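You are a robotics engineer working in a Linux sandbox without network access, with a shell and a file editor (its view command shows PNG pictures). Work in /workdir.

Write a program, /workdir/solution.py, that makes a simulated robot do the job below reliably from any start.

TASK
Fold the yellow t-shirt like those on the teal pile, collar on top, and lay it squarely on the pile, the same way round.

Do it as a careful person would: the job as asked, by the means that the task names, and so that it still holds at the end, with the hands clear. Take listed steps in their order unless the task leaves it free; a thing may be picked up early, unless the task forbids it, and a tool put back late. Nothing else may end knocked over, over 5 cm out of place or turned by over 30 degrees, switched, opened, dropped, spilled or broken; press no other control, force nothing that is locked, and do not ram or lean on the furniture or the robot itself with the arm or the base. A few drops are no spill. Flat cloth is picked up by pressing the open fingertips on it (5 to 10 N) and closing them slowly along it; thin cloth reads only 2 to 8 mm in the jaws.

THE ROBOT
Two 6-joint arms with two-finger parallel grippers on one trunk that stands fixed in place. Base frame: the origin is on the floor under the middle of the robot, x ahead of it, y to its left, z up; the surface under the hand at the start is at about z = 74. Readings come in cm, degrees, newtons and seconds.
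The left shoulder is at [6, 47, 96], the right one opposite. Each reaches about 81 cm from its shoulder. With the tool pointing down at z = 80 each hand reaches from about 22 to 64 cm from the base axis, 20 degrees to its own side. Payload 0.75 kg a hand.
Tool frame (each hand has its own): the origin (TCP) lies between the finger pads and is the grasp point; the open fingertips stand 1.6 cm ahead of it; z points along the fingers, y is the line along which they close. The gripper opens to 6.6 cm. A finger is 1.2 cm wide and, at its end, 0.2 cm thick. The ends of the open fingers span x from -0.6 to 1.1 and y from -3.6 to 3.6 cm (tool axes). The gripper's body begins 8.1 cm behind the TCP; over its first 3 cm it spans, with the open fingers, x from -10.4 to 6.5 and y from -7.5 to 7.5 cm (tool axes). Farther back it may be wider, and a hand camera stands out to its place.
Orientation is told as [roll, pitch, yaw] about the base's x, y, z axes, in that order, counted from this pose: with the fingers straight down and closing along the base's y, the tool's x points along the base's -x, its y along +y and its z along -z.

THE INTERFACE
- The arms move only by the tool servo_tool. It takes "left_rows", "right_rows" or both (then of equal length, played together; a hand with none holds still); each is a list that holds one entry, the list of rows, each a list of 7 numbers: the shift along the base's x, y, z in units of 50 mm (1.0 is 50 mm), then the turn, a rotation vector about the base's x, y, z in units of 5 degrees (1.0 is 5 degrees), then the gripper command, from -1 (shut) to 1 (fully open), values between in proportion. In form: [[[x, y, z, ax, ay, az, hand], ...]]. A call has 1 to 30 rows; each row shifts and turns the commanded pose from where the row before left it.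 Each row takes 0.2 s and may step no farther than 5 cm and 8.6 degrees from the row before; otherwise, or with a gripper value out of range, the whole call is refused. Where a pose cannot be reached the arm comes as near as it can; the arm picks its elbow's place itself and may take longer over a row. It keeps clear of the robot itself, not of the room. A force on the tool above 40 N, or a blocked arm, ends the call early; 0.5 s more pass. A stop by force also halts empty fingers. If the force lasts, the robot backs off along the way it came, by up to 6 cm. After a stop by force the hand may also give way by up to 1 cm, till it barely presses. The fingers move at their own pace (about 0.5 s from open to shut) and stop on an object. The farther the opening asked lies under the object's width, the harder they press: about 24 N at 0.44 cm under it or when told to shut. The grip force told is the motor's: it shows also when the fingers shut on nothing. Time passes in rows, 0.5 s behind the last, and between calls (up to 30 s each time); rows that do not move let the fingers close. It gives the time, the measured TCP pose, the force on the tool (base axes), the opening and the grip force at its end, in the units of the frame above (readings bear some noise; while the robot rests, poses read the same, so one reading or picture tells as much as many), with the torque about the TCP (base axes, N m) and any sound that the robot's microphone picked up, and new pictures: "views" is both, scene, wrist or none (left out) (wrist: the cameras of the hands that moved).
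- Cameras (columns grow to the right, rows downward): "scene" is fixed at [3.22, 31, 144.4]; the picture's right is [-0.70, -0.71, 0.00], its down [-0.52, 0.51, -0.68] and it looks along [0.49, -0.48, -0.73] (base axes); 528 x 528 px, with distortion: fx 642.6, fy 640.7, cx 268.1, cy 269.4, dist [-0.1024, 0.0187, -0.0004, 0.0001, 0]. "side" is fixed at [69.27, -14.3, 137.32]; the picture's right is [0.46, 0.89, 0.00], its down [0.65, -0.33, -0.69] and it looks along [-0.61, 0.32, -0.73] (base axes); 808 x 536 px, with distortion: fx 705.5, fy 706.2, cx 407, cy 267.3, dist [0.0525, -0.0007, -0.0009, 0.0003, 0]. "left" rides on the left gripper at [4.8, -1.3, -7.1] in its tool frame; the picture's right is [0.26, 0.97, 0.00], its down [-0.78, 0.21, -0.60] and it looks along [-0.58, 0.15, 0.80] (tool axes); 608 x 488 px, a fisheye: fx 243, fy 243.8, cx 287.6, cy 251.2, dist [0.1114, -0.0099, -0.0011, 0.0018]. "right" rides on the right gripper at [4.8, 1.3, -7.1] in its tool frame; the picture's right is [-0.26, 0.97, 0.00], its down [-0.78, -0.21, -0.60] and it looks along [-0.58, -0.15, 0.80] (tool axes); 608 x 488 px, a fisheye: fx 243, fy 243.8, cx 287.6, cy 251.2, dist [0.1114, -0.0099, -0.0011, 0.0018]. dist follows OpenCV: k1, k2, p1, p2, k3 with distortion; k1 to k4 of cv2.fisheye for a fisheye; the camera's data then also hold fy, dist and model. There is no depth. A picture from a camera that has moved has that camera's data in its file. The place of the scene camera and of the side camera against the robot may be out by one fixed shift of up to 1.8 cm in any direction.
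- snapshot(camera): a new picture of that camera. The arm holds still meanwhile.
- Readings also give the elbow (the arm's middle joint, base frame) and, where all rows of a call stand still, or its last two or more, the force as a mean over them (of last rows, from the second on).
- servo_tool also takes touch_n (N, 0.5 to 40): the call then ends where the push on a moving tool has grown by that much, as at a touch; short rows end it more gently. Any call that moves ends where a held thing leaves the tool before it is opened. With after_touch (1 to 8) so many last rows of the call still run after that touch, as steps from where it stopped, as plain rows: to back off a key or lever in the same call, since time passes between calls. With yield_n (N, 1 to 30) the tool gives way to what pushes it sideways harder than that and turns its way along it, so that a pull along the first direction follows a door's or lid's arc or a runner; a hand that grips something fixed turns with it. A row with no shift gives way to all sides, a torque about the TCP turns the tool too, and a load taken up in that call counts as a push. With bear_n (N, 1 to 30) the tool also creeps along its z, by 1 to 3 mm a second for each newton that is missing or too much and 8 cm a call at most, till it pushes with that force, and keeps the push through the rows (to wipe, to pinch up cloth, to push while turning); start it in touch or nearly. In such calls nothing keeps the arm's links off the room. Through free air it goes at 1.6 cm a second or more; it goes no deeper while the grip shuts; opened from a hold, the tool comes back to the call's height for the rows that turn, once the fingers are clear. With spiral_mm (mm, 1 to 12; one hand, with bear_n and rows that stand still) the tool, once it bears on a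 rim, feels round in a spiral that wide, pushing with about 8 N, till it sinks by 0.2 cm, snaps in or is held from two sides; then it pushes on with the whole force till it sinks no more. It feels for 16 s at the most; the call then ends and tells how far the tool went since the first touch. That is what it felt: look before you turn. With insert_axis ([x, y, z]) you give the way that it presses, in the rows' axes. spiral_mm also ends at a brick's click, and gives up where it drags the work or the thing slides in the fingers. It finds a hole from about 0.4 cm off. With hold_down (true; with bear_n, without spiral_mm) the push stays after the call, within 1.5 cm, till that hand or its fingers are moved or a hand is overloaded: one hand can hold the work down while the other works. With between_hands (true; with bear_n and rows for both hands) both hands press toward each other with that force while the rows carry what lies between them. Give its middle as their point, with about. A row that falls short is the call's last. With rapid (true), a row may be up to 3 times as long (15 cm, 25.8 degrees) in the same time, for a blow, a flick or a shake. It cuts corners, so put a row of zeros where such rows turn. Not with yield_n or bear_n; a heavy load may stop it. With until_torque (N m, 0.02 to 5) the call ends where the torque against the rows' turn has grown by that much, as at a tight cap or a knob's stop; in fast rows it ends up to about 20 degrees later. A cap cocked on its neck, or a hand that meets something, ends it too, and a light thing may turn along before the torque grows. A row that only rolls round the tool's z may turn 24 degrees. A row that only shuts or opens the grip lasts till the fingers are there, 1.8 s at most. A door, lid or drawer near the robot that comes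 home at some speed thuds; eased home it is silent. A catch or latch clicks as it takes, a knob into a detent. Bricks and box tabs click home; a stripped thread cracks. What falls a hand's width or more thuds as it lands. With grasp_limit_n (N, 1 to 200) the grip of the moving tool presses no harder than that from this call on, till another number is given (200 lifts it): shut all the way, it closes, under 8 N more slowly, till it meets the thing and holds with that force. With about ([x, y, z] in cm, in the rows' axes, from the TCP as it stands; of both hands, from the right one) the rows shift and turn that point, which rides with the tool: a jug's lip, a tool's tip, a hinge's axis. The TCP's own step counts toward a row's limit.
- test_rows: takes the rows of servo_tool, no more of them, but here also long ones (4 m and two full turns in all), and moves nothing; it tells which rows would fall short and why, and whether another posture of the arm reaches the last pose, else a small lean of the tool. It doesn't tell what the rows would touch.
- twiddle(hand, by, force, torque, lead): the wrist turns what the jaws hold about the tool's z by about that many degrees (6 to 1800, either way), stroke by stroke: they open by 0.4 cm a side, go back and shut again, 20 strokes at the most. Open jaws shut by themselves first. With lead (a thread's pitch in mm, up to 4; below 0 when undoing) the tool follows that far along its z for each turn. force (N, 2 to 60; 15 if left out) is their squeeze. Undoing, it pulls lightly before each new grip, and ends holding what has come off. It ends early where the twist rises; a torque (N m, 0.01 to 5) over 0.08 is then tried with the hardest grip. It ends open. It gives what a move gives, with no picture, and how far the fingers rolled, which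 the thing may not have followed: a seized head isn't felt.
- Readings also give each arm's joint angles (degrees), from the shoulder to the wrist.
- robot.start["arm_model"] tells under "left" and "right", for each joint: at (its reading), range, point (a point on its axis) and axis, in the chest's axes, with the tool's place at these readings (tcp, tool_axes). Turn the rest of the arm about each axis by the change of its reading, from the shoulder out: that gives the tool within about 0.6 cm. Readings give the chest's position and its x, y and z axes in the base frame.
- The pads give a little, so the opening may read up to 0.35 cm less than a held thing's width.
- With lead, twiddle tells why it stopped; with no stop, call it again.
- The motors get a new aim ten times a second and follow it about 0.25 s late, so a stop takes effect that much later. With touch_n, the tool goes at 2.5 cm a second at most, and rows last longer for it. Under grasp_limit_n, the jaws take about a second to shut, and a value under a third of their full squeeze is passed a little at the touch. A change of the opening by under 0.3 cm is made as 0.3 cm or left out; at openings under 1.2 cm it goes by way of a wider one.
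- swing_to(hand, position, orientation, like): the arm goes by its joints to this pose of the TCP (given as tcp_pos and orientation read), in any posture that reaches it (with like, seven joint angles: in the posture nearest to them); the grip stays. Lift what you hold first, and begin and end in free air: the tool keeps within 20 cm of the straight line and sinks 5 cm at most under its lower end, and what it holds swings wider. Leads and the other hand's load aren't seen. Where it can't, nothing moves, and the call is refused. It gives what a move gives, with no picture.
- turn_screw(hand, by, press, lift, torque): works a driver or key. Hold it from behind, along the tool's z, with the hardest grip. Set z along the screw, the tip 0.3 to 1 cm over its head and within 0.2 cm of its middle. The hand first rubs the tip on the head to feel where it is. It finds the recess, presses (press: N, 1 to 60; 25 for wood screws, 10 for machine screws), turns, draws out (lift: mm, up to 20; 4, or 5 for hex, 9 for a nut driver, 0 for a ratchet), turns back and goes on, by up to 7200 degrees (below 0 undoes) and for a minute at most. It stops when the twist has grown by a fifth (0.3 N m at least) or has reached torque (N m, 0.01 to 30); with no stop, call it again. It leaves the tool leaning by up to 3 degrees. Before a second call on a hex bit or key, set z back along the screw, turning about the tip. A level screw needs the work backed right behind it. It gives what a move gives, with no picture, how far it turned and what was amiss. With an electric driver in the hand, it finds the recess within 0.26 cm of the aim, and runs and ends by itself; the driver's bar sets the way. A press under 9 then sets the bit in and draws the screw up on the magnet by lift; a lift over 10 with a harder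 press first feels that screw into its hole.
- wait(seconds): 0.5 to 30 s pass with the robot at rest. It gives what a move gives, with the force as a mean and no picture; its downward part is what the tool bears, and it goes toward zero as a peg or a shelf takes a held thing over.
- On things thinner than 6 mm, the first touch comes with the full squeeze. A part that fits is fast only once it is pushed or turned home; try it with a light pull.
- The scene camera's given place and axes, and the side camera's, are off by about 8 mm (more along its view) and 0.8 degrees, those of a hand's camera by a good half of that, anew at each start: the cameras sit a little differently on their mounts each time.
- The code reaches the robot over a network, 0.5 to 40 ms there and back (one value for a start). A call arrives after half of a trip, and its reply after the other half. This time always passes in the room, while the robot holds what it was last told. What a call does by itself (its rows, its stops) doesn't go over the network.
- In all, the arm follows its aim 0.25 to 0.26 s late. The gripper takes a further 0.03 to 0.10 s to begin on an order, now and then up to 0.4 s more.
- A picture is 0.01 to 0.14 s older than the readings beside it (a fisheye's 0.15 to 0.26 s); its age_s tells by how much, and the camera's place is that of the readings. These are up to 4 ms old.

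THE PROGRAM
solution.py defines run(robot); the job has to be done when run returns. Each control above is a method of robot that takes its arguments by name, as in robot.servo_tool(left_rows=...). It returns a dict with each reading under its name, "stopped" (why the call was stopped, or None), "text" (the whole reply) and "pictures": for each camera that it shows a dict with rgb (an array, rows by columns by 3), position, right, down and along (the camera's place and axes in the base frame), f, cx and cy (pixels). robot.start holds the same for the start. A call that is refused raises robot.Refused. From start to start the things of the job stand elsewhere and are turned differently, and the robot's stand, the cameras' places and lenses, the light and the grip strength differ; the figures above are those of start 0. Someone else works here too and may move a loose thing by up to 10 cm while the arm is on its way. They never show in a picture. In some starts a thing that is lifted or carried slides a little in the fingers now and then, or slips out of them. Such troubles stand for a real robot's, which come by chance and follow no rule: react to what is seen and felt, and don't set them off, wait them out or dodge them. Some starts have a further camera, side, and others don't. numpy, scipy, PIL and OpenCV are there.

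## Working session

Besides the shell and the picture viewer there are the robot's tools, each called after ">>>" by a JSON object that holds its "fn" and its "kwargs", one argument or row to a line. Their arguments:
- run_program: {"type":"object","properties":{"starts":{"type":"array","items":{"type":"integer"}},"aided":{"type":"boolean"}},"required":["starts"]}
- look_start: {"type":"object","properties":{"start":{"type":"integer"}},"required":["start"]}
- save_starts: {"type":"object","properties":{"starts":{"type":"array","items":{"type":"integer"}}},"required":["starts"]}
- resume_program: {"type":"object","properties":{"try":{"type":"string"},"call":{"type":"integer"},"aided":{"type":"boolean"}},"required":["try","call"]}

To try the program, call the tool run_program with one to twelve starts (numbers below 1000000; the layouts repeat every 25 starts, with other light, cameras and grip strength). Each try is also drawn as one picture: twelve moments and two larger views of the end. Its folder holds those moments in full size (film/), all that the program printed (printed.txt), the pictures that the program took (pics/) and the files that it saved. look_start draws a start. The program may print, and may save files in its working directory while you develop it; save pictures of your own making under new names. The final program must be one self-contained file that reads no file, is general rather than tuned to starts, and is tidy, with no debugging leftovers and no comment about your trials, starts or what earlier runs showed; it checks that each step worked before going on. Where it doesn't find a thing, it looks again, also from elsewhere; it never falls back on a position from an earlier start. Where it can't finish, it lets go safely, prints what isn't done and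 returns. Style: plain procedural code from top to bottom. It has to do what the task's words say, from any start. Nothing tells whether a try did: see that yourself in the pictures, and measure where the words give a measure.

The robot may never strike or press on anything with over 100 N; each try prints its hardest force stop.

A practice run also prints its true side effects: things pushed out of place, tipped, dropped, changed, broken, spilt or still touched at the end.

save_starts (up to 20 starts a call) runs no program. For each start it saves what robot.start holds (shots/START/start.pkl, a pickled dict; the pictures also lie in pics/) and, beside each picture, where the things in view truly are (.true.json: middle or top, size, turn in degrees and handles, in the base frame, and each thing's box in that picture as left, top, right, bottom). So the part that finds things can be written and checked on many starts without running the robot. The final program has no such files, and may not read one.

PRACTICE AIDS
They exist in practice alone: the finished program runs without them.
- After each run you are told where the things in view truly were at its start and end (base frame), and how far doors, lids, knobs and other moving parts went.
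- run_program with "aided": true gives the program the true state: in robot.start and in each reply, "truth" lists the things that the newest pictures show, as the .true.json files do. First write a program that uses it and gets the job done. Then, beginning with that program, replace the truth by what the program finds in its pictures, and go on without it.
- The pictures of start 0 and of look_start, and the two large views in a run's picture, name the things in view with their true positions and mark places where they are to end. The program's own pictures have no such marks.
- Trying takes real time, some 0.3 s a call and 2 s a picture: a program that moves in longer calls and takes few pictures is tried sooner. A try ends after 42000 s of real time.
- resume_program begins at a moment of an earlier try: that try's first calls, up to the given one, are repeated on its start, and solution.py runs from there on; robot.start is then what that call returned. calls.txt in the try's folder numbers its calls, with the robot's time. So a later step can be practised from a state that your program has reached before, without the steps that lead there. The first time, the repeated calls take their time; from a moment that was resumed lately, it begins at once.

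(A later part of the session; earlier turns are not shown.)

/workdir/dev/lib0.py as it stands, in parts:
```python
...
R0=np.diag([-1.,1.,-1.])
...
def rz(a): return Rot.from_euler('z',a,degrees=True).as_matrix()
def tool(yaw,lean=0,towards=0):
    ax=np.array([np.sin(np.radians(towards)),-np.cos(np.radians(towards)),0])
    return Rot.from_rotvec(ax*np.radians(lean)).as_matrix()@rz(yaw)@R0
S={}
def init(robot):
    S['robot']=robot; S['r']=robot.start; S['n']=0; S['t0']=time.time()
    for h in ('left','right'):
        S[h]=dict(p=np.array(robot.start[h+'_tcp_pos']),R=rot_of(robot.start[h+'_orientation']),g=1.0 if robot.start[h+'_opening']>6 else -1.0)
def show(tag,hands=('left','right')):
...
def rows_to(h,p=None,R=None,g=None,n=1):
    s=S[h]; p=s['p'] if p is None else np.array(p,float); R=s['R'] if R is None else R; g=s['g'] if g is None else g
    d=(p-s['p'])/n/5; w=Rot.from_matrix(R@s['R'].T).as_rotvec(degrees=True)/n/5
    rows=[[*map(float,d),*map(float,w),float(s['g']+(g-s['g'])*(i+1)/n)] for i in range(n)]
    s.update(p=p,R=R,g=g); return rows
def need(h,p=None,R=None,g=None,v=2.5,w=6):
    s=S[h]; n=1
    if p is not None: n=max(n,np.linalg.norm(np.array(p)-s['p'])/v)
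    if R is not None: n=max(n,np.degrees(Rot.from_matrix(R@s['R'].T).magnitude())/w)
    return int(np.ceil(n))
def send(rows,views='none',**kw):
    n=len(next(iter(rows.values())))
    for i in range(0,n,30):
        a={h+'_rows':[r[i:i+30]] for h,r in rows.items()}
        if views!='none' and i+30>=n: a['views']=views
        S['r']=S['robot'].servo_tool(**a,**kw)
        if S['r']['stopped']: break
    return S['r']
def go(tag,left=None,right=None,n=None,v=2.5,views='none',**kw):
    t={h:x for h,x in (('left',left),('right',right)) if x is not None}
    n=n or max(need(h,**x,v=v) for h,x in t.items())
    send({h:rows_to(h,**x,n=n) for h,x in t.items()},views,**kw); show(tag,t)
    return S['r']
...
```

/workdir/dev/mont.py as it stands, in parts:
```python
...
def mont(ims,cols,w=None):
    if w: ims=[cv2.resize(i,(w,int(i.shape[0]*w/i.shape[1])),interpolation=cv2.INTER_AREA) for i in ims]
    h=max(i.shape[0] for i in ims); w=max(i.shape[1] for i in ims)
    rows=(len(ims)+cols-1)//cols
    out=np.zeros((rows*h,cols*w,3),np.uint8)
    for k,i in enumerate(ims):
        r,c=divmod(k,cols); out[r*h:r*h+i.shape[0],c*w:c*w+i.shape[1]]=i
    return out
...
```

View /workdir/dev/z.png

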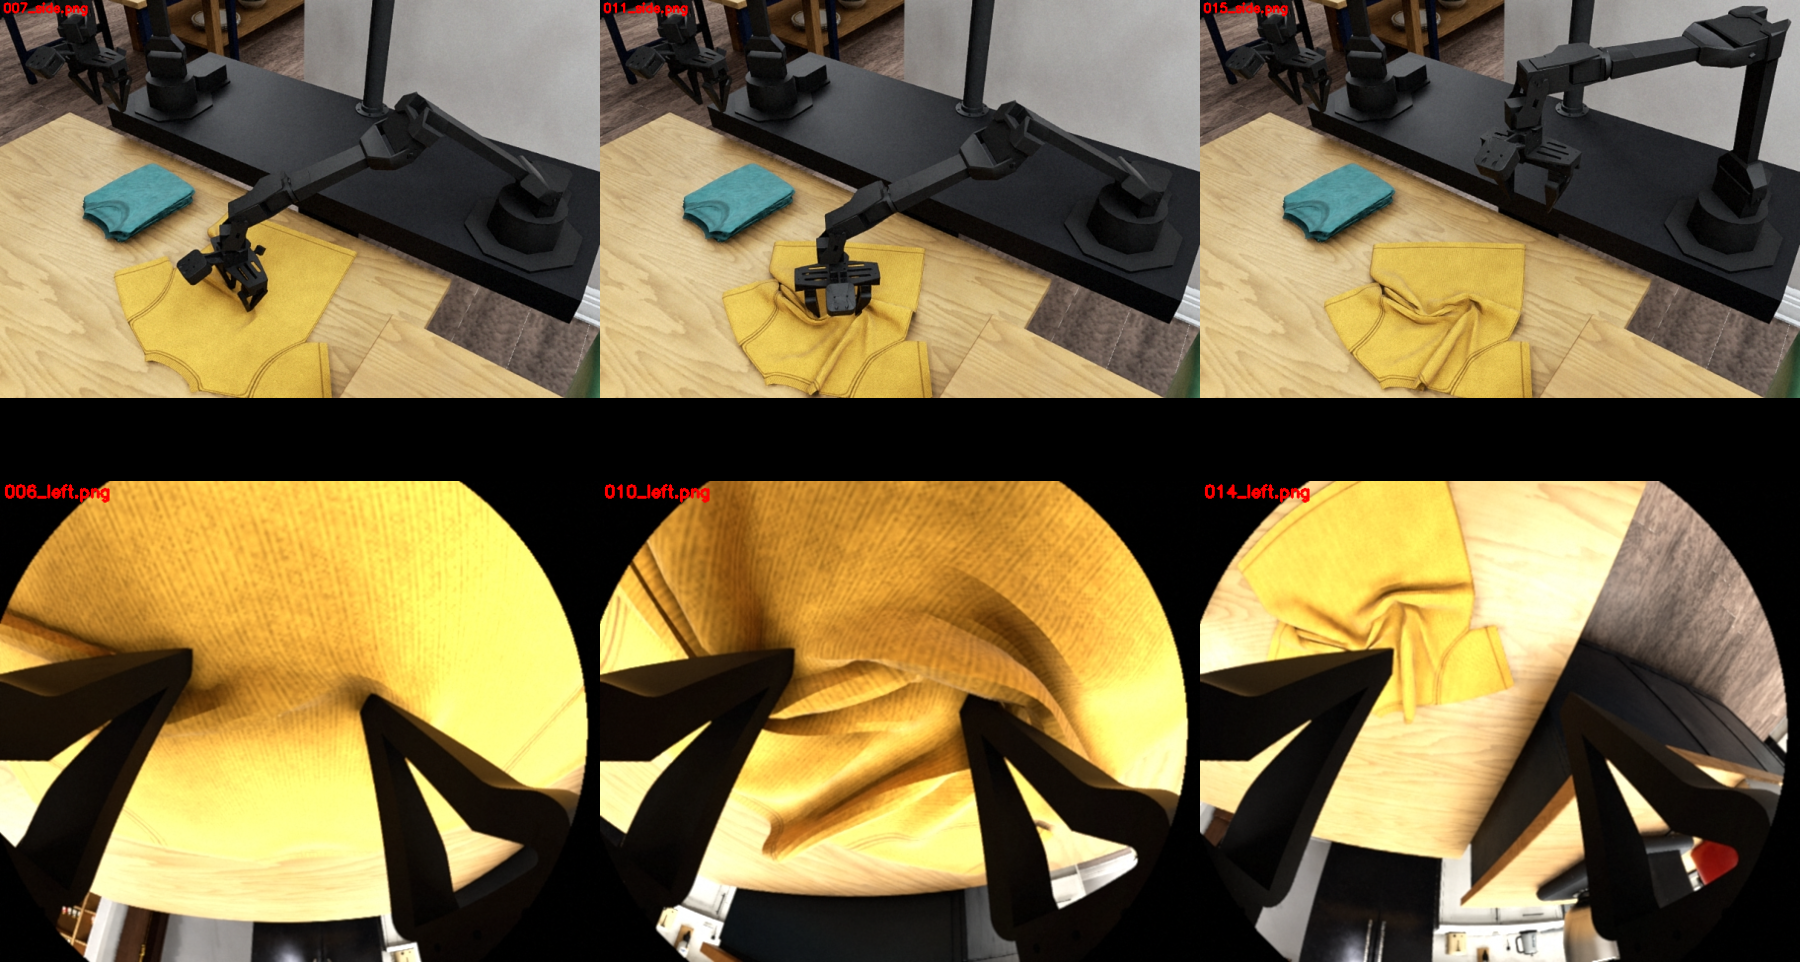

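```bash
cd /workdir
cat dev/lib0.py > solution.py; cat >> solution.py <<'E'
def tool2(dang,lean):
    """closing direction at angle dang from +y (ccw); lean>0 points fingers to the tool's -x side"""
    return rz(dang)@Rot.from_euler('y',-lean,degrees=True).as_matrix()@R0
def test(robot,h,ps):
    s=dict(S[h]); rows=[]
    for p,R in ps: rows+=rows_to(h,p,R,None,n=3)
    S[h].update(s)
    r=robot.test_rows(**{h+'_rows':[rows]})
    return r
def run(robot):
    init(robot)
    go('a',left=dict(p=[35,35,104],R=tool(0)),right=dict(p=[35,-5,95],R=tool(0)))
    first=True
    for x in (19.5,21,23):
      for y in (12,):
        for beta,L in [(0,0),(0,-10),(0,-20),(30,-20),(45,-20),(45,-30),(60,-20),(60,-30),(75,-25),(90,-20),(-135,20),(-135,30),(-120,30),(-105,25)]:
            R=tool2(-beta,L); tip=np.array([x,y,74.2]); p=tip-R@[0.25,0,1.6]
            r=test(robot,'right',[([30,0,92],tool2(-beta/2,0)),(p+[3,0,10],R),(p,R)])
            if first: print(r.keys()); first=False
            print(x,y,beta,L,np.round(R[:,2],2),r['text'][:330].replace('\n',' | '))
E
```

```text
(no output)
```

>>> {"fn": "run_program", "kwargs": {
  "starts": [4],
  "aided": true
}}

```text
start 4: the program ran to its end; ended at 2 s after 43 calls; force stops 0; side effects: none; picture: runs/005_start4/film.png
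truly, at the start (base frame, cm): yellow t-shirt middle [42.1, 5.8, 74.2], its own corners (two of the hem, then the upper outer ends) [[18.8, -10.7, 74.2], [19.1, 22.6, 74.2], [53.8, 30.9, 74.3], [53.4, -19.5, 74.3]], the middle of its top edge [62.4, 5.6, 74.2], 100% lying open; folded teal t-shirt middle [35.4, -31.5, 77.1], turned -99.0 degrees; folded teal t-shirt middle [36.3, -33.0, 75.0], turned -101.0 degrees
truly, at the end (base frame, cm): yellow t-shirt middle [42.1, 5.8, 74.2], its own corners (two of the hem, then the upper outer ends) [[18.8, -10.7, 74.2], [19.1, 22.6, 74.2], [53.8, 30.9, 74.3], [53.4, -19.5, 74.3]], the middle of its top edge [62.4, 5.6, 74.2], 100% lying open; folded teal t-shirt middle [35.4, -31.5, 77.1], turned -99.0 degrees; folded teal t-shirt middle [36.3, -33.0, 75.0], turned -101.0 degrees
ot's body; short by 0.4 cm and 0.0 degrees; no clear posture reaches the last pose from here)
21 12 -105 25 [-0.11  0.41 -0.91] right hand would fall short: row 8, 9 (row 8: the arm would meet the robot's body; short by 1.6 cm and 0.0 degrees; no clear posture reaches the last pose from here)
23 12 0 0 [ 0.  0. -1.] right hand would fall short: row 6 (row 6: joint 2 at its end (1 is at the shoulder); short by 3.1 cm and 0.0 degrees; no clear posture reaches the last pose from here; it does with the tool turned by [15.0, 0.0, 0.0] degrees about the base axes)
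23 12 0 -10 [-0.17  0.   -0.98] right hand would fall short: row 6 (row 6: the arm is stretched; short by 4.6 cm and 3.0 degrees; no clear posture reaches the last pose from here; it does with the tool turned by [30.0, 0.0, -5.0] degrees about the base axes)
23 12 0 -20 [-0.34  0.   -0.94] right hand would fall short: row 5, 6 (row 5: the arm is stretched; short by 1.2 cm and 2.0 degrees; no clear posture reaches the last pose from here; it does with the tool turned by [28.0, 0.0, -10.0] degrees about the base axes)
23 12 30 -20 [-0.3   0.17 -0.94] right hand would fall short: row 6 (row 6: joint 2 at its end (1 is at the shoulder); short by 1.3 cm and 2.0 degrees; another posture of the arm reaches the last pose)
23 12 45 -20 [-0.24  0.24 -0.94] every row is in reach
23 12 45 -30 [-0.35  0.35 -0.87] every row is in reach
23 12 60 -20 [-0.17  0.3  -0.94] every row is in reach
23 12 60 -30 [-0.25  0.43 -0.87] every row is in reach
23 12 75 -25 [-0.11  0.41 -0.91] right hand would fall short: row 9 (row 9: the arm would meet the robot's body; short by 1.6 cm and 0.0 degrees; no clear posture reaches the last pose from here; it does with the tool turned by [8.0, 12.0, 5.0] degrees about the base axes)
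23 12 90 -20 [-0.    0.34 -0.94] right hand would fall short: row 9 (row 9: the arm would meet the robot's body; short by 2.8 cm and 0.0 degrees; no clear posture reaches the last pose from here; it does with the tool turned by [0.0, 14.0, 5.0] degrees about the base axes)
23 12 -135 20 [-0.24  0.24 -0.94] every row is in reach
23 12 -135 30 [-0.35  0.35 -0.87] every row is in reach
23 12 -120 30 [-0.25  0.43 -0.87] every row is in reach
23 12 -105 25 [-0.11  0.41 -0.91] right hand would fall short: row 9 (row 9: the arm would meet the robot's body; short by 1.1 cm and 0.0 degrees; no clear posture reaches the last pose from here; it does with the tool turned by [8.0, 12.0, 4.0] degrees about the base axes)
```

```bash
cd /workdir; sed -e 's/right hand would fall short: //; s/no clear posture.*//; s/the arm would meet the robot.s body/BODY/; s/every row is in reach/ok/' runs/005_start4/printed.txt | head -32 | cut -c1-130
```

```text
a t=1.8 l cmd=[ 35.  35. 104.] d=[ 0.45 -0.32 -0.1 ] dR=[-0.   0.1  0.1] F=[4.6, -2.8, 1.1] o=6.59 gf=0.1 stop=None real=1
a t=1.8 r cmd=[35. -5. 95.] d=[-0.16 -0.06  0.9 ] dR=[ 0.8 -0.5  0.2] F=[1.7, 0.6, 2.8] o=6.59 gf=0.1 stop=None real=1
dict_keys(['stopped', 'text', 'right hand would fall short', 'truth', 'pictures'])
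19.5 12 0 0 [ 0.  0. -1.] row 6, 7, 9 (row 6: joint 2 at its end (1 is at the shoulder); short by 1.9 cm and 0.0 degrees; 
19.5 12 0 -10 [-0.17  0.   -0.98] row 6, 7, 8, 9 (row 6: joint 2 at its end (1 is at the shoulder); short by 3.6 cm and 3.0 degree
19.5 12 0 -20 [-0.34  0.   -0.94] row 6, 7, 8, 9 (row 6: joint 2 at its end (1 is at the shoulder); short by 5.0 cm and 6.0 degree
19.5 12 30 -20 [-0.3   0.17 -0.94] row 9 (row 9: BODY; short by 3.5 cm and 0.0 degrees; 
19.5 12 45 -20 [-0.24  0.24 -0.94] row 8, 9 (row 8: BODY; short by 2.6 cm and 0.0 degrees; 
19.5 12 45 -30 [-0.35  0.35 -0.87] row 8, 9 (row 8: BODY; short by 1.9 cm and 0.0 degrees; 
19.5 12 60 -20 [-0.17  0.3  -0.94] row 8, 9 (row 8: BODY; short by 3.5 cm and 0.0 degrees; 
19.5 12 60 -30 [-0.25  0.43 -0.87] row 8, 9 (row 8: BODY; short by 3.4 cm and 0.0 degrees; 
19.5 12 75 -25 [-0.11  0.41 -0.91] row 7, 8, 9 (row 7: BODY; short by 0.6 cm and 0.0 degrees; 
19.5 12 90 -20 [-0.    0.34 -0.94] row 7, 8, 9 (row 7: BODY; short by 1.0 cm and 0.0 degrees; 
19.5 12 -135 20 [-0.24  0.24 -0.94] row 8, 9 (row 8: BODY; short by 2.7 cm and 0.0 degrees; 
19.5 12 -135 30 [-0.35  0.35 -0.87] row 8, 9 (row 8: BODY; short by 1.9 cm and 0.0 degrees; 
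19.5 12 -120 30 [-0.25  0.43 -0.87] row 8, 9 (row 8: BODY; short by 3.4 cm and 0.0 degrees; 
19.5 12 -105 25 [-0.11  0.41 -0.91] row 7, 8, 9 (row 7: BODY; short by 0.6 cm and 0.0 degrees; 
21 12 0 0 [ 0.  0. -1.] row 6 (row 6: the arm is stretched; short by 2.3 cm and 0.0 degrees; 
21 12 0 -10 [-0.17  0.   -0.98] row 6 (row 6: the arm is stretched; short by 4.0 cm and 3.0 degrees; 
21 12 0 -20 [-0.34  0.   -0.94] row 5, 6 (row 5: the arm is stretched; short by 0.6 cm and 1.0 degrees; 
21 12 30 -20 [-0.3   0.17 -0.94] ok
21 12 45 -20 [-0.24  0.24 -0.94] row 9 (row 9: BODY; short by 3.1 cm and 0.0 degrees; 
21 12 45 -30 [-0.35  0.35 -0.87] row 9 (row 9: BODY; short by 1.7 cm and 0.0 degrees; 
21 12 60 -20 [-0.17  0.3  -0.94] row 8, 9 (row 8: BODY; short by 1.0 cm and 0.0 degrees; 
21 12 60 -30 [-0.25  0.43 -0.87] row 8, 9 (row 8: BODY; short by 0.4 cm and 0.0 degrees; 
21 12 75 -25 [-0.11  0.41 -0.91] row 8, 9 (row 8: BODY; short by 1.7 cm and 0.0 degrees; 
21 12 90 -20 [-0.    0.34 -0.94] row 8, 9 (row 8: BODY; short by 2.7 cm and 0.0 degrees; 
21 12 -135 20 [-0.24  0.24 -0.94] row 9 (row 9: BODY; short by 3.2 cm and 0.0 degrees; 
21 12 -135 30 [-0.35  0.35 -0.87] row 9 (row 9: BODY; short by 1.4 cm and 0.0 degrees; 
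21 12 -120 30 [-0.25  0.43 -0.87] row 8, 9 (row 8: BODY; short by 0.4 cm and 0.0 degrees; 
21 12 -105 25 [-0.11  0.41 -0.91] row 8, 9 (row 8: BODY; short by 1.6 cm and 0.0 degrees; 
23 12 0 0 [ 0.  0. -1.] row 6 (row 6: joint 2 at its end (1 is at the shoulder); short by 3.1 cm and 0.0 degrees; 
```

```bash
cd /workdir
cat >> dev/lib0.py <<'E'
def tool2(dang,lean):
    return rz(dang)@Rot.from_euler('y',-lean,degrees=True).as_matrix()@R0
def variant(): return int(os.getcwd().split('start')[-1].split('_')[0])
E
cat dev/lib0.py > solution.py; cat >> solution.py <<'E'
LOG=[]
def log(tag,h):
    r=S['r']; LOG.append(dict(tag=tag,h=h,p=S[h]['p'].copy(),R=S[h]['R'].copy(),r={k:v for k,v in r.items() if k!='text'}))
def run(robot):
    init(robot); rng=np.random.default_rng(variant())
    LOG.append(dict(tag='start',r=dict(robot.start)))
    go('a',left=dict(p=[35,35,104],R=tool(0)),right=dict(p=[66,-22,80],R=tool2(25,20)))
    h='right'
    for z in (78,76.5,75.5,75,74.5,74,73.5):
        go('z',right=dict(p=[66,-22,z]),n=3); log('z',h)
    go('still',right={},n=8); log('z',h)
    for z in (74.5,76,78,80):
        go('z',right=dict(p=[66,-22,z]),n=3); log('z',h)
    go('z',right=dict(p=[66,-22,76.5]),n=3)
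    go('bear',right={},n=6,bear_n=6); print(S['r']['text'].split('\n')[-1])
    go('still',right={},n=3)
    go('z',right=dict(p=[66,-22,82]),n=5); go('z',right=dict(p=[66,-22,80]),n=3)
    go('z',right=dict(p=[50,-25,100],R=tool(0)))
    for h,sg in (('right',-1),('left',1)):
        for k in range(16):
            p=np.array([rng.uniform(28,52),sg*rng.uniform(3,22),rng.uniform(82,106)])
            R=tool(rng.uniform(-70,70)-sg*10,rng.uniform(0,25),-sg*50+rng.uniform(-60,60))
            S['r']=None
            t={h:dict(p=p,R=R)}
            n=need(h,p,R); send({h:rows_to(h,p,R,None,n)+rows_to(h,n=2)}); log('move',h)
            s=robot.snapshot(camera=h); LOG[-1]['pic']=s['pictures'][h]
        go('away',**{h:dict(p=[35,sg*35,104],R=tool(0))})
    pickle.dump(LOG,open('log.pkl','wb'))
E
```

```text
(no output)
```

>>> {"fn": "run_program", "kwargs": {
  "starts": [4,13,19,24],
  "aided": true
}}

```text
start 4: the program ran to its end; ended at 122 s after 85 calls; force stops 0; side effects: none; picture: runs/006_start4/film.png
truly, at the start (base frame, cm): yellow t-shirt middle [42.1, 5.8, 74.2], its own corners (two of the hem, then the upper outer ends) [[18.8, -10.7, 74.2], [19.1, 22.6, 74.2], [53.8, 30.9, 74.3], [53.4, -19.5, 74.3]], the middle of its top edge [62.4, 5.6, 74.2], 100% lying open; folded teal t-shirt middle [35.4, -31.5, 77.1], turned -99.0 degrees; folded teal t-shirt middle [36.3, -33.0, 75.0], turned -101.0 degrees
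truly, at the end (base frame, cm): yellow t-shirt middle [42.1, 5.8, 74.2], its own corners (two of the hem, then the upper outer ends) [[18.8, -10.7, 74.2], [19.1, 22.6, 74.2], [53.8, 30.9, 74.3], [53.4, -19.5, 74.3]], the middle of its top edge [62.4, 5.6, 74.2], 100% lying open; folded teal t-shirt middle [35.4, -31.5, 77.1], turned -99.0 degrees; folded teal t-shirt middle [36.3, -33.0, 75.0], turned -101.0 degrees
0 stop=None real=4
z t=6.8 r cmd=[ 66.  -22.   76.5] d=[-0.6  -0.28  0.07] dR=[0.6 1.3 0.2] F=[-8.6, -3.5, 2.0] o=6.59 gf=0.1 stop=None real=5
z t=7.9 r cmd=[ 66.  -22.   75.5] d=[-0.57 -0.29  0.25] dR=[0.7 1.1 0.2] F=[-7.3, -2.9, 2.7] o=6.59 gf=0.0 stop=None real=6
z t=9.1 r cmd=[ 66. -22.  75.] d=[-0.42 -0.24  0.72] dR=[0.9 0.8 0.1] F=[-8.8, -3.0, 7.6] o=6.59 gf=0.1 stop=None real=8
z t=10.2 r cmd=[ 66.  -22.   74.5] d=[-0.35 -0.21  1.23] dR=[ 0.9  0.7 -0.1] F=[-15.5, -5.8, 12.9] o=6.59 gf=0.1 stop=None real=9
z t=11.3 r cmd=[ 66. -22.  74.] d=[-0.13 -0.15  1.73] dR=[ 1.2  0.3 -0.3] F=[-19.4, -7.4, 16.6] o=6.59 gf=0.1 stop=None real=10
z t=12.4 r cmd=[ 66.  -22.   73.5] d=[ 0.02 -0.12  2.22] dR=[ 1.3 -0.2 -0.3] F=[-12.4, -4.7, 17.2] o=6.55 gf=0.1 stop=None real=11
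still t=14.5 r cmd=[ 66.  -22.   73.5] d=[ 0.02 -0.12  2.21] dR=[ 1.3 -0.2 -0.3] F=[-13.3, -5.7, 18.5] o=6.55 gf=0.1 stop=None real=12
z t=15.6 r cmd=[ 66.  -22.   74.5] d=[ 0.01 -0.12  1.21] dR=[ 1.3 -0.1 -0.1] F=[-11.2, -4.2, 13.2] o=6.55 gf=0.1 stop=None real=13
z t=16.8 r cmd=[ 66. -22.  76.] d=[-0.1  -0.12 -0.29] dR=[ 0.8 -0.   1.1] F=[9.4, 4.1, 3.0] o=6.59 gf=0.1 stop=None real=14
z t=17.9 r cmd=[ 66. -22.  78.] d=[-0.92 -0.4  -2.28] dR=[0.  2.3 0.7] F=[7.5, 2.6, -2.4] o=6.59 gf=0.0 stop=None real=15
z t=19.0 r cmd=[ 66. -22.  80.] d=[-1.23 -0.51 -3.02] dR=[-0.2  3.4  0.5] F=[-1.0, 0.0, -2.5] o=6.59 gf=0.0 stop=None real=16
z t=20.3 r cmd=[ 66.  -22.   76.5] d=[-0.47 -0.25  0.3 ] dR=[0.8 0.8 0.4] F=[-2.1, 0.2, 1.8] o=6.59 gf=0.1 stop=None real=17
bear t=22.0 r cmd=[ 66.  -22.   76.5] d=[ 0.04 -0.07 -0.77] dR=[0.9 0.6 0.1] F=[-12.7, -5.2, 7.7] o=6.59 gf=0.0 stop=None real=19
chest axes: [[1.0, 0.0, 0.0002], [0.0, 1.0, 0.0], [-0.0002, 0.0, 1.0]]
still t=23.1 r cmd=[ 66.  -22.   76.5] d=[ 0.04 -0.07 -0.77] dR=[0.8 0.7 0.1] F=[-13.2, -4.8, 7.6] o=6.59 gf=0.0 stop=None real=20
z t=24.7 r cmd=[ 66. -22.  82.] d=[-0.78 -0.33 -4.61] dR=[-0.2  3.4  0.5] F=[0.1, 0.5, -2.9] o=6.59 gf=0.0 stop=None real=21
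z t=25.8 r cmd=[ 66. -22.  80.] d=[-0.23 -0.15 -2.42] dR=[0.4 1.7 0.4] F=[5.8, 2.2, -0.7] o=6.59 gf=0.0 stop=None real=22
z t=28.5 r cmd=[ 50. -25. 100.] d=[ 0.67  0.13 -3.04] dR=[-0.2  1.9  0.2] F=[2.4, 1.0, -1.6] o=6.59 gf=0.1 stop=None real=24
away t=73.6 r cmd=[ 35. -35. 104.] d=[ 0.24  0.21 -2.04] dR=[ 0.3  1.6 -0. ] F=[0.3, 0.6, -2.5] o=6.59 gf=0.1 stop=None real=74
away t=122.4 l cmd=[ 35.  35. 104.] d=[-1.44  0.32 -1.74] dR=[0.3 0.6 4.9] F=[-1.1, 0.0, -2.8] o=6.59 gf=0.1 stop=None real=128

start 13: the program ran to its end; ended at 125 s after 85 calls; force stops 0; side effects: none; picture: runs/006_start13/film.png
truly, at the start (base frame, cm): yellow t-shirt middle [44.8, 7.7, 74.2], its own corners (two of the hem, then the upper outer ends) [[21.2, -8.3, 74.2], [22.1, 25.0, 74.2], [57.0, 32.6, 74.3], [55.6, -17.9, 74.3]], the middle of its top edge [65.1, 7.1, 74.2], 100% lying open; folded teal t-shirt middle [36.3, -34.7, 77.1], turned -109.0 degrees; folded teal t-shirt middle [36.9, -35.6, 75.0], turned -112.0 degrees
truly, at the end (base frame, cm): yellow t-shirt middle [44.8, 7.7, 74.2], its own corners (two of the hem, then the upper outer ends) [[21.2, -8.3, 74.2], [22.1, 25.0, 74.2], [57.0, 32.6, 74.3], [55.6, -17.9, 74.3]], the middle of its top edge [65.1, 7.1, 74.2], 100% lying open; folded teal t-shirt middle [36.3, -34.7, 77.1], turned -109.0 degrees; folded teal t-shirt middle [36.9, -35.6, 75.0], turned -112.0 degrees
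=6.59 gf=0.1 stop=None real=3
z t=5.9 r cmd=[ 66.  -22.   76.5] d=[-0.17 -0.14  0.4 ] dR=[0.5 0.7 0.1] F=[-0.7, -0.1, 0.9] o=6.59 gf=0.0 stop=None real=4
z t=7.0 r cmd=[ 66.  -22.   75.5] d=[-0.13 -0.14  0.4 ] dR=[ 0.6  0.6 -0. ] F=[0.5, -0.5, 1.4] o=6.59 gf=0.1 stop=None real=5
z t=8.1 r cmd=[ 66. -22.  75.] d=[-0.08 -0.1   0.88] dR=[0.6 0.4 0.1] F=[-5.8, -3.8, 6.4] o=6.59 gf=0.1 stop=None real=6
z t=9.2 r cmd=[ 66.  -22.   74.5] d=[-0.08 -0.1   1.39] dR=[0.7 0.3 0.4] F=[-13.8, -6.3, 12.2] o=6.59 gf=0.1 stop=None real=7
z t=10.3 r cmd=[ 66. -22.  74.] d=[-0.03 -0.07  1.88] dR=[0.6 0.2 0.6] F=[-16.9, -8.8, 17.7] o=6.59 gf=0.1 stop=None real=8
z t=11.4 r cmd=[ 66.  -22.   73.5] d=[0.11 0.   2.38] dR=[ 0.8 -0.2  1.2] F=[-23.2, -11.8, 23.4] o=6.59 gf=0.0 stop=None real=9
still t=13.6 r cmd=[ 66.  -22.   73.5] d=[0.11 0.01 2.37] dR=[ 0.8 -0.2  1.2] F=[-22.8, -12.1, 22.1] o=6.59 gf=0.0 stop=None real=11
z t=14.7 r cmd=[ 66.  -22.   74.5] d=[0.11 0.   1.38] dR=[ 0.8 -0.2  1.2] F=[-11.8, -6.0, 17.7] o=6.59 gf=0.1 stop=None real=12
z t=15.8 r cmd=[ 66. -22.  76.] d=[ 0.03 -0.03 -0.11] dR=[0.9 0.2 0.5] F=[4.7, 2.4, 5.1] o=6.59 gf=0.1 stop=None real=13
z t=16.9 r cmd=[ 66. -22.  78.] d=[-0.62 -0.31 -2.12] dR=[0.2 2.1 0.4] F=[11.4, 4.1, -2.1] o=6.59 gf=0.1 stop=None real=14
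z t=17.9 r cmd=[ 66. -22.  80.] d=[-1.03 -0.48 -2.95] dR=[-0.3  3.3  0.4] F=[-0.5, 0.6, -2.5] o=6.59 gf=0.0 stop=None real=15
z t=19.1 r cmd=[ 66.  -22.   76.5] d=[-0.19 -0.15  0.58] dR=[0.8 0.5 0.3] F=[3.0, 1.2, 1.8] o=6.59 gf=0.0 stop=None real=16
bear t=20.8 r cmd=[ 66.  -22.   76.5] d=[ 0.1  -0.02 -0.62] dR=[0.7 0.7 0.5] F=[-15.1, -5.3, 6.7] o=6.59 gf=0.0 stop=None real=17
chest axes: [[1.0, 0.0, 0.0002], [0.0, 1.0, 0.0], [-0.0002, 0.0, 1.0]]
still t=21.9 r cmd=[ 66.  -22.   76.5] d=[ 0.1  -0.02 -0.62] dR=[0.7 0.7 0.5] F=[-15.5, -6.5, 8.1] o=6.59 gf=0.1 stop=None real=18
z t=23.4 r cmd=[ 66. -22.  82.] d=[-0.65 -0.32 -4.28] dR=[-0.1  3.   0.3] F=[0.6, -0.7, -3.1] o=6.59 gf=0.0 stop=None real=19
z t=24.5 r cmd=[ 66. -22.  80.] d=[-0.07 -0.09 -1.92] dR=[0.6 1.3 0.3] F=[3.9, 1.4, -0.1] o=6.59 gf=0.0 stop=None real=20
z t=27.2 r cmd=[ 50. -25. 100.] d=[ 0.61  0.11 -2.82] dR=[-0.3  1.7  0. ] F=[3.0, 1.7, -1.0] o=6.59 gf=0.1 stop=None real=22
away t=72.5 r cmd=[ 35. -35. 104.] d=[ 1.71 -2.71 -1.61] dR=[ -0.7   0.9 -17.4] F=[5.2, 2.0, 0.7] o=6.59 gf=0.1 stop=None real=72
away t=125.0 l cmd=[ 35.  35. 104.] d=[-1.9   1.42 -1.79] dR=[ 1.2  1.1 -8.5] F=[0.0, -0.6, -2.8] o=6.59 gf=0.1 stop=None real=127

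start 19: the program ran to its end; ended at 136 s after 85 calls; force stops 0; side effects: none; picture: runs/006_start19/film.png
truly, at the start (base frame, cm): yellow t-shirt middle [43.1, 13.5, 74.2], its own corners (two of the hem, then the upper outer ends) [[21.9, -5.6, 74.2], [18.3, 27.5, 74.2], [51.7, 39.8, 74.3], [57.3, -10.4, 74.3]], the middle of its top edge [63.3, 15.7, 74.2], 100% lying open; folded teal t-shirt middle [35.7, -31.8, 77.1], turned -55.0 degrees; folded teal t-shirt middle [36.9, -32.2, 75.0], turned -58.0 degrees
truly, at the end (base frame, cm): yellow t-shirt middle [43.1, 13.5, 74.2], its own corners (two of the hem, then the upper outer ends) [[21.9, -5.6, 74.2], [18.3, 27.5, 74.2], [51.7, 39.8, 74.3], [57.3, -10.4, 74.3]], the middle of its top edge [63.3, 15.7, 74.2], 100% lying open; folded teal t-shirt middle [35.7, -31.8, 77.1], turned -55.0 degrees; folded teal t-shirt middle [36.9, -32.2, 75.0], turned -58.0 degrees
3 0.3] F=[2.9, 0.5, 2.2] o=6.6 gf=0.1 stop=None real=4
z t=6.0 r cmd=[ 66.  -22.   76.5] d=[-0.3  -0.05  0.51] dR=[0.9 0.6 0.3] F=[-2.8, -0.1, 1.7] o=6.6 gf=0.1 stop=None real=4
z t=7.1 r cmd=[ 66.  -22.   75.5] d=[-0.26 -0.05  0.49] dR=[0.9 0.4 0.4] F=[2.0, 1.7, 1.9] o=6.6 gf=0.0 stop=None real=6
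z t=8.2 r cmd=[ 66. -22.  75.] d=[-0.17  0.01  0.98] dR=[0.9 0.2 0.8] F=[-17.3, -7.4, 10.9] o=6.6 gf=0.0 stop=None real=7
z t=9.3 r cmd=[ 66.  -22.   74.5] d=[-0.16  0.02  1.47] dR=[1.  0.1 0.9] F=[-12.3, -6.6, 13.5] o=6.6 gf=0.1 stop=None real=8
z t=10.5 r cmd=[ 66. -22.  74.] d=[-0.1   0.05  1.97] dR=[ 1.  -0.2  1.1] F=[-8.9, -5.5, 15.1] o=6.6 gf=0.1 stop=None real=8
z t=11.6 r cmd=[ 66.  -22.   73.5] d=[-0.03  0.07  2.46] dR=[ 1.1 -0.4  1.2] F=[-18.8, -9.9, 21.2] o=6.6 gf=0.0 stop=None real=9
still t=13.7 r cmd=[ 66.  -22.   73.5] d=[-0.03  0.07  2.46] dR=[ 1.1 -0.4  1.2] F=[-18.1, -8.8, 21.2] o=6.6 gf=0.1 stop=None real=11
z t=14.8 r cmd=[ 66.  -22.   74.5] d=[-0.04  0.07  1.46] dR=[ 1.1 -0.4  1.2] F=[-12.7, -6.8, 19.4] o=6.6 gf=0.1 stop=None real=12
z t=15.9 r cmd=[ 66. -22.  76.] d=[-0.11  0.02 -0.02] dR=[1.3 0.1 0.2] F=[7.5, 3.4, 5.4] o=6.6 gf=0.0 stop=None real=13
z t=17.1 r cmd=[ 66. -22.  78.] d=[-0.71 -0.24 -2.05] dR=[0.7 2.  0.1] F=[7.8, 3.8, -1.4] o=6.6 gf=0.0 stop=None real=14
z t=18.2 r cmd=[ 66. -22.  80.] d=[-1.01 -0.37 -2.89] dR=[0.  3.1 0.2] F=[-1.6, -0.9, -2.1] o=6.6 gf=0.1 stop=None real=15
z t=19.3 r cmd=[ 66.  -22.   76.5] d=[-0.22 -0.13  0.52] dR=[1.  0.3 0.4] F=[1.9, 0.0, 3.1] o=6.6 gf=0.0 stop=None real=16
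bear t=21.0 r cmd=[ 66.  -22.   76.5] d=[ 0.09  0.   -0.54] dR=[0.8 0.5 0.8] F=[-14.2, -6.0, 8.0] o=6.6 gf=0.0 stop=None real=17
chest axes: [[1.0, 0.0, 0.0002], [0.0, 1.0, 0.0], [-0.0002, 0.0, 1.0]]
still t=22.1 r cmd=[ 66.  -22.   76.5] d=[ 0.09  0.   -0.54] dR=[0.8 0.5 0.8] F=[-14.2, -6.1, 7.1] o=6.6 gf=0.0 stop=None real=18
z t=23.7 r cmd=[ 66. -22.  82.] d=[-0.58 -0.37 -3.98] dR=[0.1 2.8 0.4] F=[2.0, 0.9, -2.5] o=6.6 gf=0.1 stop=None real=20
z t=24.9 r cmd=[ 66. -22.  80.] d=[-0.13 -0.19 -1.89] dR=[0.7 1.4 0.3] F=[4.1, 1.5, 0.5] o=6.6 gf=0.0 stop=None real=21
z t=27.6 r cmd=[ 50. -25. 100.] d=[ 0.77  0.06 -2.41] dR=[-0.   1.1  0.3] F=[5.8, 2.8, 0.6] o=6.6 gf=0.1 stop=None real=23
away t=81.7 r cmd=[ 35. -35. 104.] d=[ 0.23 -0.24 -2.31] dR=[ 1.4  3.1 -3.7] F=[4.2, 1.8, 0.8] o=6.6 gf=0.0 stop=None real=81
away t=135.9 l cmd=[ 35.  35. 104.] d=[ 0.84 -0.27 -0.26] dR=[ 0.4  0.2 -0.3] F=[4.2, -1.9, 0.8] o=6.6 gf=0.0 stop=None real=138

start 24: the program ran to its end; ended at 123 s after 85 calls; force stops 0; side effects: none; picture: runs/006_start24/film.png
truly, at the start (base frame, cm): yellow t-shirt middle [42.9, 7.4, 74.2], its own corners (two of the hem, then the upper outer ends) [[20.0, -9.6, 74.2], [19.5, 23.7, 74.2], [54.0, 32.8, 74.3], [54.8, -17.6, 74.3]], the middle of its top edge [63.2, 7.7, 74.2], 100% lying open; folded teal t-shirt middle [35.1, -33.6, 77.1], turned -118.0 degrees; folded teal t-shirt middle [35.5, -34.3, 75.0], turned -120.0 degrees
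truly, at the end (base frame, cm): yellow t-shirt middle [42.9, 7.4, 74.2], its own corners (two of the hem, then the upper outer ends) [[20.0, -9.6, 74.2], [19.5, 23.7, 74.2], [54.0, 32.8, 74.3], [54.8, -17.6, 74.3]], the middle of its top edge [63.2, 7.7, 74.2], 100% lying open; folded teal t-shirt middle [35.1, -33.6, 77.1], turned -118.0 degrees; folded teal t-shirt middle [35.5, -34.3, 75.0], turned -120.0 degrees
1.5] o=6.59 gf=0.0 stop=None real=4
z t=6.0 r cmd=[ 66.  -22.   76.5] d=[-0.49 -0.04 -0.02] dR=[0.7 1.1 0.4] F=[-5.6, -2.7, 2.5] o=6.59 gf=0.1 stop=None real=4
z t=7.1 r cmd=[ 66.  -22.   75.5] d=[-0.33  0.    0.5 ] dR=[0.9 0.7 0.4] F=[-1.1, -0.1, 2.0] o=6.59 gf=0.0 stop=None real=6
z t=8.2 r cmd=[ 66. -22.  75.] d=[-0.19  0.06  0.96] dR=[1.1 0.3 0.2] F=[-0.6, -0.2, 6.3] o=6.59 gf=0.1 stop=None real=7
z t=9.3 r cmd=[ 66.  -22.   74.5] d=[-0.17  0.06  1.44] dR=[1.1 0.3 0.1] F=[-16.3, -7.1, 14.0] o=6.59 gf=0.2 stop=None real=8
z t=10.6 r cmd=[ 66. -22.  74.] d=[-0.03  0.1   1.95] dR=[ 1.4 -0.1 -0. ] F=[-10.3, -3.7, 17.9] o=6.57 gf=0.0 stop=None real=9
z t=11.7 r cmd=[ 66.  -22.   73.5] d=[0.08 0.12 2.41] dR=[ 1.5 -0.4 -0. ] F=[-16.4, -6.4, 19.4] o=6.57 gf=0.0 stop=None real=10
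still t=13.8 r cmd=[ 66.  -22.   73.5] d=[0.08 0.12 2.41] dR=[ 1.5 -0.4 -0. ] F=[-16.9, -6.8, 20.5] o=6.57 gf=0.0 stop=None real=12
z t=14.9 r cmd=[ 66.  -22.   74.5] d=[0.08 0.12 1.43] dR=[ 1.5 -0.4 -0. ] F=[-9.9, -3.8, 17.7] o=6.57 gf=0.1 stop=None real=12
z t=16.0 r cmd=[ 66. -22.  76.] d=[-0.02  0.11 -0.03] dR=[ 1.1 -0.3  0.8] F=[6.1, 3.6, 5.1] o=6.59 gf=0.0 stop=None real=13
z t=17.1 r cmd=[ 66. -22.  78.] d=[-0.69 -0.12 -2.02] dR=[0.3 1.9 0.8] F=[9.8, 3.2, -0.8] o=6.59 gf=0.1 stop=None real=14
z t=18.2 r cmd=[ 66. -22.  80.] d=[-1.07 -0.23 -2.94] dR=[0.1 3.  0.6] F=[3.8, 0.8, -3.2] o=6.59 gf=0.1 stop=None real=16
z t=19.4 r cmd=[ 66.  -22.   76.5] d=[-0.24  0.07  0.37] dR=[1.  0.5 0.5] F=[1.9, 2.3, 1.9] o=6.59 gf=0.1 stop=None real=17
bear t=21.1 r cmd=[ 66.  -22.   76.5] d=[ 0.02  0.12 -0.52] dR=[1.1 0.6 0.1] F=[-12.9, -5.0, 6.9] o=6.59 gf=0.0 stop=None real=18
chest axes: [[1.0, 0.0, 0.0002], [0.0, 1.0, 0.0], [-0.0002, 0.0, 1.0]]
still t=22.2 r cmd=[ 66.  -22.   76.5] d=[ 0.02  0.12 -0.52] dR=[1.1 0.6 0.1] F=[-13.3, -6.2, 7.4] o=6.59 gf=0.1 stop=None real=19
z t=23.7 r cmd=[ 66. -22.  82.] d=[-0.87 -0.17 -4.25] dR=[-0.1  3.4  0.5] F=[-2.3, -1.1, -3.5] o=6.59 gf=0.0 stop=None real=21
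z t=24.8 r cmd=[ 66. -22.  80.] d=[-0.33  0.05 -1.98] dR=[0.5 1.8 0.5] F=[1.3, -0.3, 0.7] o=6.59 gf=0.1 stop=None real=21
z t=27.6 r cmd=[ 50. -25. 100.] d=[ 0.64  0.24 -2.3 ] dR=[ 0.2  1.1 -0. ] F=[7.2, 3.2, 0.6] o=6.59 gf=0.1 stop=None real=24
away t=78.1 r cmd=[ 35. -35. 104.] d=[-0.79 -0.19 -2.34] dR=[  0.9 -13.1  25. ] F=[3.8, 2.6, 1.3] o=6.59 gf=0.1 stop=None real=78
away t=123.1 l cmd=[ 35.  35. 104.] d=[-0.61  0.18 -4.62] dR=[2.3 1.  1.6] F=[3.2, -0.9, -1.1] o=6.59 gf=0.0 stop=None real=128
```

```bash
cd /workdir
cat > dev/kin.py <<'E'
import numpy as np
from scipy.spatial.transform import Rotation as Rot
J=[0,1,3,4,5,6]
def rodr(a,t):
    K=np.array([[0,-a[2],a[1]],[a[2],0,-a[0]],[-a[1],a[0],0]]); return np.eye(3)+np.sin(t)*K+(1-np.cos(t))*K@K
def model(start,h):
    m=start['arm_model'][h]; c=np.array(start['chest position'])
    ax=np.array(m['axis'])[J]; ax/=np.linalg.norm(ax,axis=1)[:,None]
    R=Rot.from_matrix(np.array(m['tool_axes']).T).as_matrix()
    return dict(at=np.array(m['at'])[J],rng=np.array(m['range'])[J],pt=np.array(m['point'])[J]+c,ax=ax,tcp=np.array(m['tcp'])+c,R=R)
def fk(m,q):
    R=np.eye(3); t=np.zeros(3); A=[];P=[]
    for a,p,d in zip(m['ax'],m['pt'],np.radians(q-m['at'])):
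        A.append(R@a); P.append(R@p+t)
        r=rodr(a,d); t=t+R@(p-r@p); R=R@r
    return R@m['tcp']+t,R@m['R'],np.array(A),np.array(P)
def ik(m,p,R,q):
    q=np.array(q,float)
    for _ in range(60):
        pp,RR,A,P=fk(m,q)
        e=np.r_[p-pp,20*Rot.from_matrix(R@RR.T).as_rotvec()]
        if np.abs(e).max()<1e-3: break
        Jm=np.r_[np.cross(A,pp-P).T,20*A.T]
        d=np.degrees(np.linalg.solve(Jm.T@Jm+0.05*np.eye(6),Jm.T@e))
        q=np.clip(q+d*min(1,15/np.abs(d).max()),m['rng'][:,0],m['rng'][:,1])
    return q,np.linalg.norm(e)
E
python3 - <<'E'
import sys; sys.path.insert(0,'dev')
from kin import *; import pickle
from lib0 import rot_of
np.set_printoptions(precision=1,suppress=True,linewidth=200)
for s in (19,4):
    L=pickle.load(open(f'runs/006_start{s}/log.pkl','rb')); st=L[0]['r']
    prev={}
    for l in L[1:]:
        h=l['h']; m=model(st,h); r=l['r']; qm=np.array(r[h+'_joint angles'])[J]
        qc,e=ik(m,l['p'],l['R'],qm); pf=fk(m,qm)[0]
        dq=qc-prev.get(h,qc); prev[h]=qc
        if (s==19 and (h=='left' or l['tag']=='z')) or (s==4 and h=='left' and l is not L[-1] and L.index(l)<36): print(s,l['tag'],h[0],'q',qc,'dq',dq,'err',qm-qc,'fk',np.round(10*(pf-r[h+'_tcp_pos'])),round(e,1))
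E
```

```text
19 z r q [22.3 62.  43.5  1.1 54.5 -3.2] dq [0. 0. 0. 0. 0. 0.] err [-0.3 -1.   0.8  1.5  0.3 -1.1] fk [-1. -0. -0.] 0.0
19 z r q [22.3 63.5 43.5  1.1 53.1 -3.2] dq [-0.   1.5  0.   0.  -1.5 -0. ] err [-0.3 -1.2  1.5  1.6  0.  -1.2] fk [-0. -0. -1.] 0.0
19 z r q [22.3 64.5 43.4  1.2 52.2 -3.3] dq [ 0.   1.1 -0.1  0.  -0.9 -0. ] err [-0.3 -1.3  1.7  1.5 -0.5 -1.2] fk [0. 0. 0.] 0.0
19 z r q [22.3 65.1 43.2  1.2 51.7 -3.3] dq [-0.   0.5 -0.1  0.  -0.4 -0. ] err [-0.3 -1.7  1.6  1.6 -0.  -1.7] fk [0. 0. 0.] 0.0
19 z r q [22.3 65.7 43.1  1.2 51.3 -3.3] dq [-0.   0.6 -0.1  0.  -0.4 -0. ] err [-0.3 -2.3  1.8  1.6  0.3 -1.9] fk [-0. -0. -0.] 0.0
19 z r q [22.3 66.2 42.9  1.2 50.9 -3.3] dq [-0.   0.6 -0.2  0.  -0.4 -0. ] err [-0.3 -2.8  2.   1.7  0.4 -2.1] fk [0. 0. 0.] 0.0
19 z r q [22.3 66.8 42.7  1.2 50.5 -3.3] dq [-0.   0.6 -0.2  0.  -0.4 -0. ] err [-0.3 -3.4  2.3  1.7  0.5 -2.2] fk [-0.  0. -0.] 0.0
19 z r q [22.3 66.8 42.7  1.2 50.5 -3.3] dq [-0. -0.  0.  0. -0. -0.] err [-0.3 -3.4  2.3  1.7  0.5 -2.3] fk [-0.  0. -0.] 0.0
19 z r q [22.3 65.7 43.1  1.2 51.3 -3.3] dq [ 0.  -1.2  0.4 -0.   0.8  0. ] err [-0.3 -2.3  1.9  1.7 -0.3 -2.3] fk [-0.  0. -0.] 0.0
19 z r q [22.3 64.  43.5  1.1 52.6 -3.3] dq [ 0.  -1.6  0.3 -0.   1.3  0. ] err [-0.3 -0.7  1.6  1.9 -1.3 -1.3] fk [-0.  0. -0.] 0.0
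19 z r q [22.3 62.  43.5  1.1 54.5 -3.2] dq [-0.  -2.   0.1 -0.   1.9  0. ] err [-0.3  1.1  1.6  1.8 -1.1 -1.1] fk [-0.  1. -0.] 0.0
19 z r q [22.3 60.3 43.1  1.1 56.7 -3.2] dq [-0.  -1.8 -0.4 -0.   2.2  0.1] err [-0.3  1.9  1.3  1.6 -0.3 -1.1] fk [-0.  0. -1.] 0.0
19 move l q [33.3 22.3 61.1  1.4 89.  66. ] dq [0. 0. 0. 0. 0. 0.] err [ 0.1 -0.7  1.5 -0.6 -0.5  0.2] fk [-0.  0. -0.] 0.0
19 move l q [45.5 50.2 52.9  7.2 71.9 63.5] dq [ 12.2  27.9  -8.2   5.8 -17.1  -2.5] err [-0.  -1.4  2.8 -0.9 -0.9  0.2] fk [-0.  1. -0.] 0.0
19 move l q [ 57.4  26.   71.6 -19.   66.1  -5.5] dq [ 11.9 -24.2  18.7 -26.3  -5.8 -69.1] err [-0.3  2.5 -0.8  1.1  0.4 -1.1] fk [-0.  0. -0.] 0.0
19 move l q [ 62.7  16.   84.7 -16.3  64.1  20.7] dq [  5.2 -10.1  13.1   2.8  -2.1  26.3] err [-0.2  1.9 -0.4  0.2 -0.1 -0.6] fk [-0. -0.  0.] 0.0
19 move l q [36.8 27.9 61.7 14.1 73.6 83.7] dq [-25.9  11.9 -23.1  30.4   9.6  63. ] err [ 0.6 -0.1 -0.1 -1.2  0.6  0.7] fk [-0.  0.  0.] 0.0
19 move l q [57.9 29.1 85.  -0.7 58.2 63.2] dq [ 21.1   1.3  23.3 -14.9 -15.4 -20.4] err [ 0.1 -0.8  0.4 -0.5 -0.1  0.6] fk [ 0. -0.  0.] 0.0
19 move l q [ 34.7  30.6  73.6   7.4  61.3 -34.8] dq [-23.2   1.5 -11.4   8.1   3.1 -98. ] err [-0.2 -0.2  0.7  0.9 -0.2 -0.8] fk [-0.  0.  0.] 0.0
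19 move l q [ 51.7  12.1  92.5   0.4  74.9 102.4] dq [ 17.  -18.5  18.9  -6.9  13.6 137.2] err [ 0.2  2.3 -1.2 -1.3  0.7  0.3] fk [ 0.  0. -0.] 0.0
19 move l q [ 54.3  29.9  91.4  -1.6  44.4 -13.3] dq [   2.6   17.8   -1.1   -2.   -30.5 -115.7] err [-0.3 -0.4  1.   1.  -0.  -1.1] fk [-0.  0. -0.] 0.0
19 move l q [61.5 23.7 96.5 -9.1 49.5 55.9] dq [ 7.2 -6.2  5.  -7.5  5.1 69.3] err [-0.1  1.8 -0.3 -0.6 -0.1  0.3] fk [ 0.  0. -0.] 0.0
19 move l q [ 40.3  18.9  94.4 -14.9  56.6 -12.5] dq [-21.1  -4.8  -2.   -5.9   7.1 -68.4] err [-0.3  1.9  0.1  1.  -0.  -1.2] fk [0. 0. 1.] 0.0
19 move l q [ 45.3  15.8 103.    8.9  54.3   9. ] dq [ 5.  -3.1  8.6 23.8 -2.4 21.5] err [-0.4  1.4 -0.4  0.2  0.5 -0.7] fk [-0. -0. -0.] 0.0
19 move l q [ 48.3   0.9 103.6   0.2  52.7  63.8] dq [  3.  -14.9   0.5  -8.7  -1.5  54.8] err [ 0.4  1.5  0.3 -1.   0.3  0.9] fk [-0. -0. -0.] 0.0
19 move l q [45.3 48.5 58.1  0.4 73.1 51.6] dq [ -3.   47.6 -45.5   0.3  20.4 -12.2] err [ 0.4 -0.5  1.  -0.4 -0.6  0.4] fk [-1. -0. -0.] 0.0
19 move l q [ 57.7  18.4 107.2  -7.1  41.2 115.6] dq [ 12.4 -30.1  49.1  -7.5 -31.9  64. ] err [ 0.3  1.7 -0.8 -1.   1.8  1.1] fk [-0.  0.  0.] 0.0
19 move l q [ 39.6  23.7  60.7 -15.7  80.4  27.8] dq [-18.1   5.3 -46.5  -8.6  39.2 -87.9] err [ 0.1 -0.1  0.1  0.1 -0.2 -0.3] fk [-0. -0. -0.] 0.0
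4 move l q [43.1 22.  62.5  1.8 93.9 45.6] dq [0. 0. 0. 0. 0. 0.] err [-0.2 -0.3  0.4 -0.6 -0.   0.1] fk [ 0.  1. -1.] 0.0Traceback (most recent call last):
  File "<stdin>", line 12, in <module>
ValueError: The truth value of an array with more than one element is ambiguous. Use a.any() or a.all()
```

```bash
cd /workdir; python3 - <<'E'
import sys; sys.path.insert(0,'dev')
from geo import *; from mont import mont
import pickle
ims=[]
for s in (0,5,8,9,12,13,14,19,21):
    d=pickle.load(open(f'shots/{s}/start.pkl','rb'))
    i=d['pictures']['right']['rgb'].astype(np.float32); i=cv2.GaussianBlur(i,(0,0),1)+3
    f=np.log(i[...,1]/i[...,2])
    g=np.log(i[...,0]/i[...,1])
    a=cv2.applyColorMap(np.clip((f+0.2)*150,0,255).astype(np.uint8),cv2.COLORMAP_TURBO)
    b=cv2.applyColorMap(np.clip((f-g+0.2)*150,0,255).astype(np.uint8),cv2.COLORMAP_TURBO)
    ims+= [a[:330],b[:330]]
cv2.imwrite('dev/z.png',mont(ims,4,400))
E
```

```text
(no output)
```

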